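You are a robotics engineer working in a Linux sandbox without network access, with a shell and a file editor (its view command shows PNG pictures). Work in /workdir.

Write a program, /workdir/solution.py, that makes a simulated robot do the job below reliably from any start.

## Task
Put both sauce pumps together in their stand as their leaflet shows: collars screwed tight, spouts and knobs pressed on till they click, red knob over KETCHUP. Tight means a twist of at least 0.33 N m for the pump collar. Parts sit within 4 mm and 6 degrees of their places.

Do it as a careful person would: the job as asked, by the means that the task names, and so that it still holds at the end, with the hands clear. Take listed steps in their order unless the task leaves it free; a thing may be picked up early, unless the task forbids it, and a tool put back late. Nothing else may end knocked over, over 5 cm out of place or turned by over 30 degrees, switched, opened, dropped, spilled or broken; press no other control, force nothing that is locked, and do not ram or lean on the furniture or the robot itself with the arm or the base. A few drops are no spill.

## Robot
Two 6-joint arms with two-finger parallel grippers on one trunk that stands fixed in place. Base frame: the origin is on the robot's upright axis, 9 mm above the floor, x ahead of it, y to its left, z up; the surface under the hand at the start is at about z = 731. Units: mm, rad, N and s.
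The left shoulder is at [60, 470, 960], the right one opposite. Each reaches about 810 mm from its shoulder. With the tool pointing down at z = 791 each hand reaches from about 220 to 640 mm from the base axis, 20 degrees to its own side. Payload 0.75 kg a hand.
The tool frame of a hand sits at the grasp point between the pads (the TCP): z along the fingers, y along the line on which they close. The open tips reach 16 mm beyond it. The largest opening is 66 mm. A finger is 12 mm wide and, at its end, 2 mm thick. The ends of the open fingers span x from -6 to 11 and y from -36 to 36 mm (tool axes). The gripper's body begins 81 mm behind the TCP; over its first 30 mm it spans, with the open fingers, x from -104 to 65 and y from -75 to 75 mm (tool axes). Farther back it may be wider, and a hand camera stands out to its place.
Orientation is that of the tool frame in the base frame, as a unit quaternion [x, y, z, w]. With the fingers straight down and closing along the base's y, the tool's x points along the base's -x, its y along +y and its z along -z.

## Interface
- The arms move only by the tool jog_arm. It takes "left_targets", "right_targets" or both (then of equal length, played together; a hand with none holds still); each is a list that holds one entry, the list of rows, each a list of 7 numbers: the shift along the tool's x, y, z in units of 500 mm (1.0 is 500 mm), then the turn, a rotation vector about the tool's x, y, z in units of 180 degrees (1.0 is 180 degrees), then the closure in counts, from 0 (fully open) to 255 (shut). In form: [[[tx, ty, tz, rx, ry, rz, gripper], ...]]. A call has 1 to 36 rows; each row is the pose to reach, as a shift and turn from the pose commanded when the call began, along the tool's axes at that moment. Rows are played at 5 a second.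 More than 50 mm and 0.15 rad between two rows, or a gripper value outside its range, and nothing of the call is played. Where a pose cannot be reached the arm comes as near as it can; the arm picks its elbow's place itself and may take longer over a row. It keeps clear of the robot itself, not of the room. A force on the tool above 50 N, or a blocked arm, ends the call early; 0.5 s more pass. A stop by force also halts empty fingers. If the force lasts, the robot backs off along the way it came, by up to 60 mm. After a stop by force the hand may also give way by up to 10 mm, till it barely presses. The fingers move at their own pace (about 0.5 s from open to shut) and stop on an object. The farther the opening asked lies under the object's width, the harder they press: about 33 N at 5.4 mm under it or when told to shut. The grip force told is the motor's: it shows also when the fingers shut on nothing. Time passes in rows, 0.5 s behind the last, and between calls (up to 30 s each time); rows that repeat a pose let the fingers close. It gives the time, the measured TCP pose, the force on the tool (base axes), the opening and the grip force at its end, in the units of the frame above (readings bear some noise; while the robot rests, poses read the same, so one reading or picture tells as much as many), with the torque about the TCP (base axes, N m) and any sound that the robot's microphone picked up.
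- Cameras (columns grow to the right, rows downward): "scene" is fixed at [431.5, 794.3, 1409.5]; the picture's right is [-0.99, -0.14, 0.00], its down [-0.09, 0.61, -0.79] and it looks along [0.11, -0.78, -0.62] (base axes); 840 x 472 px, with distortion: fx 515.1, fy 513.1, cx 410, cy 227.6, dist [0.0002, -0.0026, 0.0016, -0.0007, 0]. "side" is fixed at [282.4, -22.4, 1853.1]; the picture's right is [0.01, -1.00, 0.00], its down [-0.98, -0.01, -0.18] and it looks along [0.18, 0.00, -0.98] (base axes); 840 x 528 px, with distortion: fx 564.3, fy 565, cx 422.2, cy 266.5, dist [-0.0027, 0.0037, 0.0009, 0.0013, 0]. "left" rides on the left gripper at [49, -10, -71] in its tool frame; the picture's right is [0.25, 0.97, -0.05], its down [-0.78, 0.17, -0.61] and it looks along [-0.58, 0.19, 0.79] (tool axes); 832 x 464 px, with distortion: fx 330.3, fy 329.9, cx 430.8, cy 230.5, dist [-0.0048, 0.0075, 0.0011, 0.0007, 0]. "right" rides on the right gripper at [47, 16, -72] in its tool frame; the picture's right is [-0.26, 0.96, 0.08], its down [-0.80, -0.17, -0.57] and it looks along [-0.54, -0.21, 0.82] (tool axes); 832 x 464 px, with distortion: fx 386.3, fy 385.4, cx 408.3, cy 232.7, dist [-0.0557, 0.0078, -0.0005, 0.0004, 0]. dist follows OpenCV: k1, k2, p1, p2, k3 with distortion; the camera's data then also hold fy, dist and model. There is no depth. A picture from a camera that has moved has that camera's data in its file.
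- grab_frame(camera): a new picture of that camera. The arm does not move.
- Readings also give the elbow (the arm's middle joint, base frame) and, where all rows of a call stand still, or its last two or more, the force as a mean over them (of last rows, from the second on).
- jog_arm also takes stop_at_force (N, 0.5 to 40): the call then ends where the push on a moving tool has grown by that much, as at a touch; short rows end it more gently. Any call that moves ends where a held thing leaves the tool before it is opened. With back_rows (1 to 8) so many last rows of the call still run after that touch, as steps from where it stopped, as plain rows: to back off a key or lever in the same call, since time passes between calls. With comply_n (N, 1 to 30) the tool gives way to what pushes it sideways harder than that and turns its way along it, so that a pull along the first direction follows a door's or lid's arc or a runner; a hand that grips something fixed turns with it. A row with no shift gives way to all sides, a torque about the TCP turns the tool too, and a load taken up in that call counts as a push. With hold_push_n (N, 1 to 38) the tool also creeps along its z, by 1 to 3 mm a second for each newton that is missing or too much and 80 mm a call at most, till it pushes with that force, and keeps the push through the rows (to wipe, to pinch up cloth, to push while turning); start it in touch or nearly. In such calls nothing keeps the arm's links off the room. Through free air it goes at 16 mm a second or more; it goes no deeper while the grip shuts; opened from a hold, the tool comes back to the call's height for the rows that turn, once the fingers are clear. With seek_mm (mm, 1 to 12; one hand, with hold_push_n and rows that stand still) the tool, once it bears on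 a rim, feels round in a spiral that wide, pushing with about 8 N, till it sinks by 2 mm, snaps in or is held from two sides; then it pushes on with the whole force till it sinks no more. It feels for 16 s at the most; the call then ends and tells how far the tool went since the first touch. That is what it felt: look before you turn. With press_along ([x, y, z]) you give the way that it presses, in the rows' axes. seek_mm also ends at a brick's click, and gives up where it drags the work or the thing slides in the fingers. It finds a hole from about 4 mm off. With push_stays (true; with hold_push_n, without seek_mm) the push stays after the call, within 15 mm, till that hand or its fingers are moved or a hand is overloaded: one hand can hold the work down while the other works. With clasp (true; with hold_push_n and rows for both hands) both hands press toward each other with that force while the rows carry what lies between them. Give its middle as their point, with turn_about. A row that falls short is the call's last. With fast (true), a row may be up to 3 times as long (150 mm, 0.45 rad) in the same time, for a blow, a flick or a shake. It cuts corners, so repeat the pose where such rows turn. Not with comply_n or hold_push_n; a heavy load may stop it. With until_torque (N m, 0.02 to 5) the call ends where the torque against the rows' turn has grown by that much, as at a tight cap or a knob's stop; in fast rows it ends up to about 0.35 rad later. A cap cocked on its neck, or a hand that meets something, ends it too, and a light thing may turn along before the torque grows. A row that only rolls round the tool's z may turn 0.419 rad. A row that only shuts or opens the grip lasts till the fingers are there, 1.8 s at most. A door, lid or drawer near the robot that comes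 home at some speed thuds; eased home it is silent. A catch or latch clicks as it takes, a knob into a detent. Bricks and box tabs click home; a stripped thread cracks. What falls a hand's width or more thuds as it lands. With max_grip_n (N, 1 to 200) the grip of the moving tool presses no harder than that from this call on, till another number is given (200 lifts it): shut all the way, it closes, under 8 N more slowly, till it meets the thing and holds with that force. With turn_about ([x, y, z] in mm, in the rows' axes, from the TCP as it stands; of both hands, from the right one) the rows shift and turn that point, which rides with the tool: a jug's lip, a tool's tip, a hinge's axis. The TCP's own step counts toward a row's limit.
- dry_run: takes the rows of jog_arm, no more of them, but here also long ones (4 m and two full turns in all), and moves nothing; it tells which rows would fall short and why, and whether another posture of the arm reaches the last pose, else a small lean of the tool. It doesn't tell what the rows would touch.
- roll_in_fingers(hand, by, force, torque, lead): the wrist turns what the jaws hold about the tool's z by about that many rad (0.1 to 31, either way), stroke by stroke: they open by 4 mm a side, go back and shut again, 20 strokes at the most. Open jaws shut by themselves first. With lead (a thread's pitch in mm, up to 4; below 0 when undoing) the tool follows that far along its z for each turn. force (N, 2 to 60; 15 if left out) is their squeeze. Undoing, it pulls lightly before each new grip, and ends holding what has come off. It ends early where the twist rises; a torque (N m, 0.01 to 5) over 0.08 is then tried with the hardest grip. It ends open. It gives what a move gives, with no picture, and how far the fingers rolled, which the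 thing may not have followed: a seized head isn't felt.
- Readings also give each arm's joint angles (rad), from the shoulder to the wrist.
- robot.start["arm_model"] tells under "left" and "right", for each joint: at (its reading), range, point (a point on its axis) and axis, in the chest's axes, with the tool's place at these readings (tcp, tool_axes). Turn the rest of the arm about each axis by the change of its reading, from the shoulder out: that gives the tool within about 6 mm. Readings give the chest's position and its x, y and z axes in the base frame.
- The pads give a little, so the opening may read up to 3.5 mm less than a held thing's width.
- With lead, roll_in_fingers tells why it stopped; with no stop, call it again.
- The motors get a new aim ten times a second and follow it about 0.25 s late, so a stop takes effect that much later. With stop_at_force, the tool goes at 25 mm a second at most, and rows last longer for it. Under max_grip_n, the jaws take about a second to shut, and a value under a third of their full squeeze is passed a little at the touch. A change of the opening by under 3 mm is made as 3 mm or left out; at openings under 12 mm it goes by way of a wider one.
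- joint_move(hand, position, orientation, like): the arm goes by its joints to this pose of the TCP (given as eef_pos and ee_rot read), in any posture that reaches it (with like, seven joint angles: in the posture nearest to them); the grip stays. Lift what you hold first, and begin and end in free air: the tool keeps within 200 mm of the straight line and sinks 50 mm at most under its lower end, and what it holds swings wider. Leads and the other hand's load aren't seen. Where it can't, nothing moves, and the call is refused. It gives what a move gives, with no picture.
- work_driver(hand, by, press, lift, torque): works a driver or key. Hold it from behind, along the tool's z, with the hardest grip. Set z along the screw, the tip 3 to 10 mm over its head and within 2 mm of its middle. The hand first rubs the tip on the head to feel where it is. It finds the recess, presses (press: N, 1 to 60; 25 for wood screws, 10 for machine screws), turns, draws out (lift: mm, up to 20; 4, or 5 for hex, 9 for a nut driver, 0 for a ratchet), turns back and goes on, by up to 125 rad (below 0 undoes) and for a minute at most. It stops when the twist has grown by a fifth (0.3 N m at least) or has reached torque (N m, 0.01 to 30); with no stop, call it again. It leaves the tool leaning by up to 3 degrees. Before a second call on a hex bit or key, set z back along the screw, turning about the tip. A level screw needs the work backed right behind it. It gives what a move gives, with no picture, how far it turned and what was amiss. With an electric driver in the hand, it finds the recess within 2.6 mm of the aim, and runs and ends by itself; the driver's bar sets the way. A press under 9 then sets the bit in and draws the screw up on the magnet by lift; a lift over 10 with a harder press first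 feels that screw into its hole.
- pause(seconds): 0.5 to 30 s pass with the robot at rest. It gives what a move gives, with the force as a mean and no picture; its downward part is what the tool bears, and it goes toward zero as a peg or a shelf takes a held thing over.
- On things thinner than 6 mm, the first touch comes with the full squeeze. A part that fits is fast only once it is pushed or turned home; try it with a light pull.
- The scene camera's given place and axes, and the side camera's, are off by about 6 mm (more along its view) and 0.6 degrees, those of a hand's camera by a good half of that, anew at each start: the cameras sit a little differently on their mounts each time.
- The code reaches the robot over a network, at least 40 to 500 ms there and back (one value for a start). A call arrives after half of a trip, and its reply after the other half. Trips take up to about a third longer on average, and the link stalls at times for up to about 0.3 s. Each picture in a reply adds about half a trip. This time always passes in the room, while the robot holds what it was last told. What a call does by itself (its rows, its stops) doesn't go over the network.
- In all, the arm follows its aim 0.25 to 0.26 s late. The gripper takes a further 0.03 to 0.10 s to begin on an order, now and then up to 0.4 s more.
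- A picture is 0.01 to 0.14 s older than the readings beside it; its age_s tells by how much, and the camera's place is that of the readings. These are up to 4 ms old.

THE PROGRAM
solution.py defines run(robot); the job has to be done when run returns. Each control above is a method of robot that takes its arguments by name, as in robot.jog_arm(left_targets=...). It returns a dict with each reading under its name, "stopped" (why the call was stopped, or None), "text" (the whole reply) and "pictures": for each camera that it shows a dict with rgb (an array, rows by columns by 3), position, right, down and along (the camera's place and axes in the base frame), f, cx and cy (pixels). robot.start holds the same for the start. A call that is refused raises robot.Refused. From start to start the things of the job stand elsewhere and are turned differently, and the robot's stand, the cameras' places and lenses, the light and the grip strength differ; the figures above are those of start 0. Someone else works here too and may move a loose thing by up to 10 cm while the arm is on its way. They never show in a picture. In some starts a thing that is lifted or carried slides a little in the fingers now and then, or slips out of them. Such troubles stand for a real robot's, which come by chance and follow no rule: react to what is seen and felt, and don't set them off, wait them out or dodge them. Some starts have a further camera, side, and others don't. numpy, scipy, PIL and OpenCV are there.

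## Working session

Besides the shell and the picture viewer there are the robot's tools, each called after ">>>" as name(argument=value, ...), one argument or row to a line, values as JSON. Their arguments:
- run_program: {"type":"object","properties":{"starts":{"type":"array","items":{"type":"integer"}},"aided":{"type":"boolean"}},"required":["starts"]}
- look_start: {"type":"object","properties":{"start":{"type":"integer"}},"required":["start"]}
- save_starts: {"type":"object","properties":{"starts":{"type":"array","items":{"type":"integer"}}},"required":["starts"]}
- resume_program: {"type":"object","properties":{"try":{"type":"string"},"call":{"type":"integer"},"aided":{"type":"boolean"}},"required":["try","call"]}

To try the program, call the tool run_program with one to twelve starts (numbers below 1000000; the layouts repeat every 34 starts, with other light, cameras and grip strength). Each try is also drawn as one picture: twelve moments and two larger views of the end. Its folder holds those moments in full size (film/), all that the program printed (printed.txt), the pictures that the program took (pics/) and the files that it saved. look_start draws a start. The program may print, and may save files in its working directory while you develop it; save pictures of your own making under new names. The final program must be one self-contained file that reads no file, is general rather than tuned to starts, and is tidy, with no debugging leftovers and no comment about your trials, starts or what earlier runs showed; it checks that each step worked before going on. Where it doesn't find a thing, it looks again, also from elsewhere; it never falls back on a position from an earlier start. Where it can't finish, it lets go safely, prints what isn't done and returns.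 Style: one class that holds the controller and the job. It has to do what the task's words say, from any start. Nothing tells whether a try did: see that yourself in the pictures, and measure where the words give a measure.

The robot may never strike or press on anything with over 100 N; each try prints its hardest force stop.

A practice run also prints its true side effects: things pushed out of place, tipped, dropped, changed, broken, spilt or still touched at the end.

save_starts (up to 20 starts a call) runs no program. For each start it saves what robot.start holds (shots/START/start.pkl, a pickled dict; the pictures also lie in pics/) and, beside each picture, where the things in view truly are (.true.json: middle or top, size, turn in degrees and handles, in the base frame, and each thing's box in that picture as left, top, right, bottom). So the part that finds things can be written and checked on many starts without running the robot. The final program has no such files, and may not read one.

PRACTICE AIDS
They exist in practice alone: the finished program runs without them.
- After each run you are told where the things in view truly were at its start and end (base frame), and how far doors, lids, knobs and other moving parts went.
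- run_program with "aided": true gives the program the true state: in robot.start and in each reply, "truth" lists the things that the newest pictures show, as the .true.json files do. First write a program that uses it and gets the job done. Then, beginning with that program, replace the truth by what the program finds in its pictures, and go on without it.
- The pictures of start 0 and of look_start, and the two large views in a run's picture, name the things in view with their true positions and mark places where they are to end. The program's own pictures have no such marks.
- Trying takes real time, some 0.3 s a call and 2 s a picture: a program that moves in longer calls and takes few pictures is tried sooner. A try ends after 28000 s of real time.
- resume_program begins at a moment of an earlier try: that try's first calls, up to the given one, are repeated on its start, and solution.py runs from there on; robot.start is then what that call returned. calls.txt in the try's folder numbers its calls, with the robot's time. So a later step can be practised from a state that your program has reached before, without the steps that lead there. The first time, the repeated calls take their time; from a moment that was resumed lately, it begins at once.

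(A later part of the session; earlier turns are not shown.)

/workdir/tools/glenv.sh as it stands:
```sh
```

```bash
cd /workdir && . tools/env.sh && cat tools/env.sh && tail -3 /tmp/train11.log && wc -l code/*.py
```

```text
. /workdir/tools/glenv.sh
export LP_NUM_THREADS=0 OPENBLAS_NUM_THREADS=1 MALLOC_MMAP_THRESHOLD_=1000000000 MALLOC_TRIM_THRESHOLD_=1000000000
bgrun(){ python -c "import subprocess,sys;subprocess.Popen(sys.argv[2:],stdout=open(sys.argv[1],'w'),stderr=subprocess.STDOUT,stdin=subprocess.DEVNULL,start_new_session=True,preexec_fn=lambda:__import__('os').nice(15))" "$@"; }
waittrain(){ for i in $(seq 1 114); do pgrep -f "python3.13 tools/train.py" >/dev/null || break; sleep 5; done; }
train2(){ rm -f /dev/shm/n*.bin; bgrun /tmp/train11.log python tools/train.py "$@"; sleep 3; bgrun /tmp/train12.log python tools/train.py "$@"; }
export PYTHONPATH=$PYTHONPATH:/workdir/tools:/workdir/build
tr_(){ awk -v a=$2 -v b=$3 '$1>=a && $1<=b' $(python -c "import view;print(view.folder('$1'))")/trace.txt | grep -v " trace \|  -> (\[" | sed -E 's/ +/ /g;s/\[ /[/g;s/^ ([0-9]+) [0-9.]+/\1/;s/ \([0-9.]+s\)//;s/ left / L /;s/ right / R /' | cut -c1-${4:-150}; }
ts_(){ tr_ $1 $2 $3 200 | grep -v "^[0-9]* travel\|^[0-9]* watch\|^[0-9]* find .* 0.00 \|^[0-9]* approach \| withdraw \|^[0-9]* -> \|^[0-9]* carry\|^[0-9]* choose" | awk '/glide/{sub(/\] \[[^]]*\] F/,"] F");sub(/Mz [^ ]* /,"")} {print}' | cut -c1-${4:-130}; }
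19463 [0.7684 0.4666] 3926
19960 [0.7356 0.4681] 4006
20458 [0.7318 0.4721] 4084
  317 code/a_geom.py
   98 code/b_sight.py
  108 code/c_arms.py
  134 code/d_parts.py
  357 code/e_know.py
  229 code/f_move.py
   90 code/g_plan.py
  456 code/h_job.py
    5 code/z_end.py
 1794 total
```

```bash
cd /workdir && cat code/h_job.py code/z_end.py
```

```text
    # ---------------------------------------------------------------------------------------------- finding

    def find_stand(self, pictures):
        """Places the stand by the pictures, then each camera by the stand."""
        tops = []
        for picture in pictures.values():
            view, C = develop(self.net, picture), camera_pose(picture)
            rays = rays_through(view, *np.nonzero((view.labels == L.rim) | (view.labels == L.well))) @ C[:3, :3].T
            points = C[:3, 3] + rays * (830 - C[2, 3]) / rays[:, 2:]
            tops.append(points[self.random.random(len(rays)) < (norm(points - C[:3, 3]) / view.focal / 2) ** 2])
        tops = np.concatenate(tops)
        tops = tops[norm(tops[:, :2]) < 900]
        if len(tops) < 50:
            return False
        self.mat.T = pose(at=np.median(tops, 0) - 80 * Z)
        self.loosen(self.mat, (.03, .03, 5, 20, 20, 10))
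        return any([self.take_in({name: pictures[name]}) for name in sorted(pictures, reverse=True)])

    def look_round(self, arm):
        """Takes views of a hand's side of the table."""
        for x, y in ((-170, 70), (10, 190), (-160, 300), (-20, 380)):
            if self.watch(arm, apply(self.mat.T, (x, y * SIDE[arm.hand], 30)), rise=65, nearest=280):
                self.look(arm.hand)

    def survey(self):
        """Finds the stand and all the parts."""
        if not self.find_stand(self.pictures(*self.cameras)):
            for arm in self.arms:
                self.drive(arm, joint_line([self.angles(arm), self.angles(arm) - [0, .1, 0, 0, .1, 0]]))
            raise RuntimeError("the stand is not to be seen")
        for arm in self.arms:
            self.look_round(arm)
        for kind in sorted(KINDS.values(), key=lambda kind: -kind.shape.radius):
            for _ in kind.bays:
                self.find(self.add_part(kind, np.zeros(6)), self.views)
        self.ketchup = max((1, -1), key=lambda side: self.redness(self.stand, L.ketchup, side))
        self.surveyed = True
        return True

    def seek(self, part):
        """Looks for a part that is not where it was: first round that place, then all over the table."""
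        place = self.pose_of(part)[:3, 3]
        arms, part.known, self.views = sorted(self.arms, key=lambda arm: norm(place - arm.shoulder)), False, []
        self.look(*(name for name in self.cameras if name not in HANDS))
        if self.watch(arms[0], place, rise=65, nearest=300):
            self.look(arms[0].hand)
        for arm in arms + [None]:
            if self.find(part, self.views) > PLAIN or not arm:
                return
            self.look_round(arm)

    # --------------------------------------------------------------------------------------------- handling

    def approach(self, arm, part, holds, number):
        """Brings the fingers round a part for one of its grips, by what the hand's camera sees; gives the tool's pose."""
        kind, grip, opening = part.kind, self.grips_of(holds)[number], holds.openings[[number]]
        planned = self.holds(arm, part, self.pose_of(part)[None], grip[None], opening, 35)[1][0, 0]
        arm.opening, arm.release, arm.grasp = opening[0] * self.scale, opening, holds.widths[number] * self.scale
        self.make_room(arm, self.reach(arm, planned[None], np.zeros(6))[0])
        self.travel(arm, self.reach(arm, backed(planned, 45), np.zeros(6))[0])
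        for back in (16, 0):
            if part.bay is None:
                self.lay(part, 1 + back / 8)
            else:
                self.stir(part)
            part.known = self.inspect(part, arm.hand) or part.bay is not None
            tool = nearest_like(kind, self.pose_of(part), planned @ inverse(grip), self.scale) @ grip
            if not part.known or span(tool, planned, 50) > 9:
                raise RuntimeError(f"the {kind.name} has moved")
            free = np.isfinite(self.crowding(tool[None], opening, self.obstacles(part), lenient=True)[0])
            if not (free and self.close_in(arm, backed(tool, back), 1.3 + back / 12)):
                raise RuntimeError(f"the way to the {kind.name} is blocked")
        return tool

    def pick(self, arm, part, number):
        """Takes a part with one of its grips and lifts it."""
        tool = self.approach(arm, part, part.kind.holds, number)
        slip = gap(np.eye(4), inverse(self.pose_of(arm.tool)) @ tool) * [0, 1, 0, 1, 0, 1]
        self.open_to(arm, 0)
        arm.held, arm.tries, part.parent = part, 0, arm.tool
        part.T = nudged(np.eye(4), slip) @ inverse(self.grips_of(part.kind.holds)[number])
        self.loosen(part, (2, 5, 2, 1.5, .7, 1.5))
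        self.check_grip(arm)
        self.glide(arm, shifted(tool, 35 * Z))
        self.check_held(arm, arm.hand)

    def grips_well(self, arm):
        return max(arm.grasp - 5, .6) < arm.width < arm.grasp + 3

    def check_grip(self, arm):
        if not self.grips_well(arm):
            raise RuntimeError(f"the {arm.held.kind.name} is not in the grip")

    def check_held(self, arm, *cameras):
        self.check_grip(arm)
        if not self.inspect(arm.held, *cameras):
            raise RuntimeError(f"the {arm.held.kind.name} has slid in the grip")

    def withdraw(self, arm):
        """Opens the hand and draws it back."""
        arm.held, arm.squeeze = None, FULL_SQUEEZE
        self.open_to(arm, max(arm.release[0] * self.scale, arm.width + 6))
        self.glide(arm, backed(self.pose_of(arm.tool), 42))

    def carry(self, arm, places, height):
        """Takes the held part to so many mm over the best of some places; gives its pose there and the arm's postures."""
        part = arm.held
        costs, tools = self.holds(arm, part, places, inverse(part.T)[None], arm.release, height, lenient=True)
        if not np.isfinite(costs.min()):
            raise RuntimeError(f"the {part.kind.name} sits badly in the hand")
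        tool = tools[costs.argmin(), 0]
        postures = self.reach(arm, shifted(tool, np.outer([height, height / 2, 0], Z)), np.zeros(6))[0]
        self.make_room(arm, postures)
        self.travel(arm, postures[0])
        self.loosen(part, (1.5, 3, 1.5, 1, .7, 1), .7)
        self.check_grip(arm)
        return tool @ part.T, postures

    def set_down(self, arm, spots):
        """Lays the held part down on the best of some spots."""
        part, kind = arm.held, arm.held.kind
        spot = self.carry(arm, spots, 26)[0]
        if kind.name == "spout" and spot[2, 2] > .9:
            holder = self.landmarks[4 if self.in_frame(self.mat, spot)[1, 3] > 0 else 9]
            self.lower_in(arm, Record(kind=kind, bay=0, host=holder, T=self.in_frame(self.mat, spot)))
        else:
            self.inspect(part, arm.hand)
            self.close_in(arm, nearest_like(kind, spot, self.pose_of(part), self.scale) @ inverse(part.T), 2, 6)
        self.hang(part, self.mat, (3, 3, 3, 2, 2, 2))
        self.withdraw(arm)
        part.known = self.inspect(part, arm.hand)
        self.lay(part, 1)

    def recover(self):
        """After trouble, lets go of what the hands do not hold well and draws them out of tight places."""
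        for arm in self.arms:
            part, here = arm.held, self.pose_of(arm.tool)
            if part and not self.grips_well(arm):
                if arm.width > 1.2 and here[2, 3] > self.mat.T[2, 3] + 25 and self.inspect(part, arm.hand):
                    arm.grasp = arm.width
                else:
                    self.hang(part, self.mat, np.zeros(6))
                    part.T, part.known, arm.held = shifted(part.T, -part.T[2, 3] * Z), False, None
            if arm.opening == 0 and not arm.held:
                self.withdraw(arm)
                continue
            ways = np.array([shifted(here, by * Z) if arm.held else backed(here, by / 2) for by in range(0, 101, 20)])
            room = self.room(ways, self.load(arm), self.obstacles(), 8).min(0)
            if room.argmax():
                self.glide(arm, ways[room.argmax()])

    # ------------------------------------------------------------------------------------------- assembling

    def berth(self, kind, bay):
        """Where a kind of part belongs in a bay: the part that takes it, and its pose there."""
        return Record(kind=kind, bay=bay, host=self.seated.get((kind.host, bay), self.stand), T=pose(at=kind.seat * [1, bay, 1]))

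    def over(self, berth, height=0):
        """The pose of a part on its way in, so many mm over its berth.

        High up, a collar goes by the top of the plunger. The grate leans, to leave room for a finger at the stand's wall.
        """
        kind, aside = berth.kind, np.zeros(3)
        T = self.in_world(berth.host, shifted(berth.T, kind.mouth * Z))
        T = pose(aligning(T[:3, 2], self.mat.T[:3, 2]) @ T[:3, :3], T[:3, 3])
        if kind.name == "collar":
            top = self.in_world(self.seated["plunger", berth.bay], pose(at=73 * Z))
            aside = (inverse(T) @ top)[:3, 3] * [1, 1, 0] * np.interp(height, [24, 34], [0, 1])
        T = T @ pose(at=aside + (height - kind.mouth) * self.scale * Z)
        return T @ swung(np.eye(4), about(Y, -20 * DEG), -21.5 * self.scale * X) if kind.name == "grate" else T

    def stir(self, frame):
        """Allows for the play of a seated part and of those that it sits in."""
        while frame is not self.mat:
            rocking = .1 * (frame.parent is not self.mat)
            self.P[frame.slot, frame.slot] += np.diag(np.r_[np.array([rocking, rocking, .5]) * DEG, .5, .5, rocking] ** 2)
            frame = frame.parent

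    def lower_in(self, arm, berth):
        """Lines the held part up over a berth and lowers it in; gives the cameras that watch it."""
        part, kind = arm.held, berth.kind

        def goal(height):
            return nearest_like(kind, self.over(berth, height), planned @ part.T, self.scale)

        def tool_at(height):
            return goal(height) @ inverse(part.T)

        def miss(height):
            return gap(self.pose_of(part), goal(height))[3:]

        def has_entered(height):
            self.loosen(part, (2, 4, 2, 1, .5, 1), .6)
            self.check_held(arm, *cameras)
            return apply(self.pose_of(part) - goal(height), kind.shape.V[kind.shape.V[:, 2] < 2])[:, 2].max() < 3.3

        def enter(mouth):
            for _ in range(3):
                self.close_in(arm, tool_at(mouth + 4), 1)
                self.check_held(arm, *cameras)
                if norm(miss(mouth + 4)[:2]) < 1.2:
                    break
            height = max(mouth - 7, kind.drop)
            self.glide(arm, tool_at(height), 3)
            if miss(height)[2] > -3.5 and (kind.name == "ball" or has_entered(height)):
                return True
            self.wiggle(arm, shifted(self.pose_of(arm.tool), miss(height).clip(-5, 5)))
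            return has_entered(height)

        place, postures = self.carry(arm, self.over(berth, kind.drop)[None], kind.mouth - kind.drop + 14)
        planned, point = place @ inverse(part.T), self.over(berth, kind.mouth)[:3, 3]
        watched = norm(point - arm.other.shoulder) < 900 and self.watch(arm.other, point, postures, 30 if berth.bay else 55)
        cameras = [arm.hand, arm.other.hand] if watched else [arm.hand]
        self.stir(berth.host)
        self.check_held(arm, *cameras)
        for mouth in (kind.mouth - 23, 22.3) if kind.name == "collar" else (kind.mouth,):
            if not any(enter(mouth) for _ in range(3)):
                raise RuntimeError(f"the {kind.name} does not go in")
        self.close_in(arm, tool_at(kind.drop), 2, 7)
        if norm(miss(kind.drop)[:2]) > 5:
            raise RuntimeError(f"the {kind.name} is pushed aside")
        return cameras

    def insert(self, arm, berth):
        """Puts the held part in; a push fit is pressed just hard enough to stay."""
        part, kind = arm.held, berth.kind
        part.clicks = self.clicks
        cameras = self.lower_in(arm, berth)
        way, arm.held = gap(self.pose_of(part), self.over(berth, kind.drop))[3:], None
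        self.seat(part, berth, shifted(berth.T, kind.drop * Z * (kind.proud > 3)))
        self.loosen(part, (1.5, 1.5, 2, 1, 1, 3))
        if kind.pushes:
            self.press(arm, shifted(self.pose_of(arm.tool), way), (7, 12, 17) if kind.name == "plunger" else (4, 8))
        self.withdraw(arm)
        self.check_seat(part, *cameras)

    def seat(self, part, berth, T):
        part.T, part.parent, part.bay, part.known = T, berth.host, berth.bay, True
        self.seated[berth.kind.name, berth.bay] = part

    def pose_in(self, berth, part):
        """The pose of a part in the host of a berth, if it lies there; else None."""
        kind = berth.kind
        T, level = nearest_like(kind, self.in_frame(berth.host, self.pose_of(part)), berth.T), pose(at=min(kind.mouth, 2 * kind.shape.middle[2]) * Z * (not kind.pushes))
        miss = gap(berth.T @ level, T @ level)
        self.robot.say("pose_in", kind.name, miss / ([DEG] * 3 + [1] * 3), part.fit)
        straight = norm(miss[:2]) < (16 if kind.proud > 3 else 4) * DEG and abs(miss[2]) < (20 if kind.proud > 3 else 6) * DEG
        return T if straight and norm(miss[3:5]) < 4.5 and -6 < miss[5] < kind.proud else None

    def check_seat(self, part, *cameras):
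        """Makes sure that a part lies in its berth; what is hidden in the barrel must not show anywhere near."""
        kind, berth = part.kind, self.berth(part.kind, part.bay)
        self.stir(berth.host)
        shows = self.inspect(part, *cameras)
        if kind.name in ("ball", "spring"):
            astray = (self.find(part, self.views[-len(cameras):]) > PLAIN
                      and norm((self.pose_of(part) - self.over(berth, kind.mouth))[:3, 3]) < 150)
            T = self.pose_in(berth, part) if astray else berth.T
        else:
            T = self.pose_in(berth, part) if shows or self.find(part, self.views[-len(cameras):]) else None
        if T is None:
            self.hang(part, self.mat, (2, 2, 2, 1, 1, 1))
            self.seated.pop((kind.name, part.bay)).bay = None
            raise RuntimeError(f"the {kind.name} is not in its place")
        part.T, part.parent, part.known = T, berth.host, True
        part.home = {"plunger": T[2, 3] - kind.seat[2] < 2, "collar": False}.get(kind.name, not kind.pushes or self.clicks > part.clicks)

    def press(self, arm, home, forces):
        """Pushes the tool down, harder and harder, until a click is heard or it has got to a pose."""
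        def height():
            return (self.pose_of(arm.tool) - home)[2, 3]

        clicks = self.clicks
        for force in forces:
            if self.clicks == clicks and height() > 0:
                self.glide(arm, shifted(home, height() * Z), push=-force * Z)
        self.glide(arm, shifted(home, height() * Z), push=0 * Z)

    def push_home(self, part):
        """Presses a push fit that has been put in: a plunger down on its spring, the others until they click."""
        kind, pushes = part.kind, part.kind.pushes
        costs = [self.holds(arm, part, self.pose_of(part)[None], self.grips_of(pushes), pushes.openings, 35)[0][0]
                 + pushes.costs for arm in self.arms]
        if not np.isfinite(np.min(costs)):
            raise RuntimeError(f"the {kind.name} cannot be reached")
        hand, number = np.unravel_index(np.argmin(costs), np.shape(costs))
        arm = self.arms[hand]
        tool = self.approach(arm, part, pushes, number)
        arm.opening = 0
        self.press(arm, shifted(tool, (kind.seat[2] - part.T[2, 3] - 8) * Z), (8, 16, 23, 29, 34, 38))
        self.withdraw(arm)
        self.loosen(part, (1.5, 1.5, 1, .7, .7, 3))
        self.check_seat(part, arm.hand)

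    def widest_swing(self, collar):
        """The arm, the grip and the first and last azimuth of the widest swing round a collar's axis."""
        axis, found = pose(at=self.over(self.berth(collar.kind, collar.bay), 4)[:3, 3]), []
        for arm, (tips, *_) in itertools.product(self.arms, grips((0, 0, 15), 0, tilts=range(20, 91, 5), beyond=10, play=0)):
            grip = stretched(tips, self.scale) @ pose(at=-TIPS)
            azimuths = np.arctan2(*(axis[:3, 3] - arm.shoulder)[1::-1]) + np.arange(70, -71, -4) * DEG
            tools = axis @ pose(about(Z, azimuths)) @ grip
            q, margin = self.reach(arm, tools, BENT)
            room = self.room(shifted(tools, -4 * Z), hand_balls(58 * self.scale), self.obstacles(collar), 9).min(0)
            ends = np.flatnonzero(np.diff(np.r_[False, (margin > .02) & (q[:, 4] > .27) & (room > 2), False]))
            found += [(b - a + q[a:b, 4].min(), Record(arm=arm, grip=grip, first=azimuths[a], last=azimuths[b - 1]))
                      for a, b in ends.reshape(-1, 2) if b - a > 4]
        if not found:
            raise RuntimeError("the collar cannot be reached")
        return max(found, key=lambda swing: swing[0])[1]

    def screw(self, collar):
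        """Turns a collar down, stroke by stroke, until it is tight.

        It is run down with so light a grip that the fingers slide at the thread's end, before the stand would turn along.
        When it resists or sinks no more, the full grip turns it by small steps and the twist is read after each.
        """
        swing, pivot = self.widest_swing(collar), self.pose_of(collar)[:3, 3]
        arm, first, last = swing.arm, swing.first, swing.last

        def tool_at(azimuth):
            return pose(about(Z, azimuth), pivot) @ swing.grip

        def height():
            return collar.T[2, 3] - collar.kind.seat[2]

        def sweep(start, end, squeeze=0):
            arm.opening, arm.squeeze = 0 if squeeze else 58 * self.scale, squeeze or FULL_SQUEEZE
            self.drive(arm, self.trace(arm, tool_at(start + (end - start) * eased(abs(end - start) / .115))),
                       -2 * Z if squeeze else None)
            self.robot.say("sweep", round((end - start) / DEG), squeeze, arm.moment[2], arm.force, arm.width, gap(tool_at(end), self.pose_of(arm.tool))[2:] / ([DEG] + [1] * 3))
            return arm.moment[2]

        def wrench(start):
            twists = []
            while len(twists) < (8 if max(twists, default=0) > .22 else 3) and max(twists, default=0) < VERY_TIGHT:
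                twists.append(sweep(start, start - 2.5 * DEG, FULL_SQUEEZE))
                start -= 2.5 * DEG
            return start, max(twists) > TIGHT

        arm.opening, arm.release = 58 * self.scale, np.array([58])
        middle = np.clip(np.arctan2(*(pivot - arm.shoulder)[1::-1]), last + 15 * DEG, first - 10 * DEG)
        self.make_room(arm, self.reach(arm, tool_at(np.linspace(first, last, 5)), BENT)[0])
        self.travel(arm, self.reach(arm, backed(tool_at(middle), 30), BENT)[0])
        self.look(arm.hand)
        pivot, azimuth, turned, heights, stalled, tight = self.pose_of(collar)[:3, 3], middle, 0, {}, False, False
        self.close_in(arm, tool_at(middle), 1.3)
        while turned < 10 * np.pi and not tight:
            heights[turned] = height()
            if height() < 2.2:
                first, last = min(first, middle + 36 * DEG), max(last, middle - 30 * DEG)
            sweep(azimuth, first)
            twist, azimuth, turned = sweep(first, last, 24 if stalled else 12), last, turned + first - last
            strain = twist + norm(gap(tool_at(last), self.pose_of(arm.tool))[3:5]) / 30
            self.stir(collar.parent)
            self.loosen(collar, (1, 1, 0, .5, .5, 1.2))
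            self.look(arm.hand)
            pivot[2] = self.pose_of(collar)[2, 3]
            stalled = any(turned - then > 2.5 and was - height() < .45 for then, was in heights.items())
            self.robot.say("collar", round(turned / 2 / np.pi, 2), collar.T[:3, 3] - collar.kind.seat, self.pose_of(collar)[:3, 3] - pivot, collar.fit, "stand", self.stand.T[:2, 3], round(heading(self.stand.T) / DEG, 1))
            if height() < 3 and (stalled or strain > .17 + .06 * height()):
                sweep(last, middle + 10 * DEG)
                azimuth, tight = wrench(middle + 10 * DEG)
        self.withdraw(arm)
        self.loosen(self.stand, (0, 0, 2, 3, 3, 0), .5)
        self.loosen(collar, (1.5, 1.5, 0, .7, .7, 2))
        self.check_seat(collar, arm.hand)
        collar.home = tight and height() < 3

    def choose(self, berth):
        """The loose part for a berth: one that already lies on it, else the one on its side, or the knob in its colour."""
        def merit(part):
            if berth.kind.name == "knob":
                return (part.red if part.known else .3) * berth.bay * self.ketchup
            return part.known, norm((self.pose_of(part) - self.over(berth))[:2, 3]) < 50, part.T[1, 3] * berth.bay

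        parts = [part for part in self.parts if part.kind is berth.kind and part.bay is None]
        for part in parts:
            if not part.known:
                self.seek(part)
        part = max(parts, key=merit)
        if not part.known or any(other.picks and not other.known for other in parts):
            raise RuntimeError(f"the {berth.kind.name} is not to be seen")
        return part

    def fetch(self, berth):
        """Picks up the part for a berth, unless it turns out to lie there."""
        part, kind = self.choose(berth), berth.kind
        T, part.clicks = self.pose_in(berth, part), self.clicks
        if T is not None:
            part.home = kind.proud < 3
            return self.seat(part, berth, T)
        part.picks += 1
        plan = self.plan(part, self.over(berth, kind.drop), 2 + 2 * part.picks)
        if not np.isfinite(plan.cost):
            part.known = False
            raise RuntimeError(f"the {kind.name} cannot be reached")
        plan.arm.spot = plan.spot
        return self.pick(plan.arm, part, plan.grip)

    def advance(self, berth):
        """One step toward having a part home in a berth, from the state that things are in; tells whether it is home."""
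        kind, key = berth.kind, (berth.kind.name, berth.bay)
        part, place = self.seated.get(key), self.over(berth, kind.mouth)[:3, 3]
        arm = min(self.arms, key=lambda arm: (not arm.held, norm(place - arm.shoulder)))
        if arm.held:
            arm.tries += 1
            if arm.tries > 2:
                self.set_down(arm, self.spots(arm.held))
            elif arm.spot is None:
                self.insert(arm, berth)
            else:
                self.set_down(arm, arm.spot[None])
        elif not part:
            self.fetch(berth)
        elif kind.name == "collar":
            self.screw(part)
        elif kind.pushes:
            self.push_home(part)
        elif self.watch(arm, place, rise=50):
            self.check_seat(part, arm.hand)
        return key in self.seated and self.seated[key].home

    def leave(self):
        """Lays down what the hands still hold and takes them clear."""
        for arm in self.arms:
            if arm.held:
                self.set_down(arm, self.spots(arm.held))
            self.park(arm)
        return True

    def persist(self, times, step, *arguments):
        """Repeats a step until it tells that it is done, clearing up after each trouble."""
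        troubles = RuntimeError, ValueError, self.robot.Refused
        for _ in range(times):
            try:
                if step(*arguments):
                    return True
            except troubles as trouble:
                print("Trouble:", str(trouble)[:80])
                with contextlib.suppress(*troubles):
                    self.recover()
        return False

    def steps(self):
        """The kinds of part and their bays, in the leaflet's order."""
        return [(kind, bay) for kind in KINDS.values() for bay in sorted(kind.bays, key=lambda bay: bay * self.mat.T[1, 3])]

    def put_in(self, kind, bay):
        return self.persist(20, self.advance, self.berth(kind, bay))

    def run(self):
        ready = self.persist(4, self.survey)
        left = list(itertools.dropwhile(lambda step: ready and self.put_in(*step), self.steps()))
        if ready and not self.persist(4, self.leave):
            print("The hands could not be taken clear.")
        print("Not done: " + ", ".join(kind.name for kind, _ in left) if left else "Both pumps are put together.")

def run(robot):
    PumpAssembly(robot).run()
```

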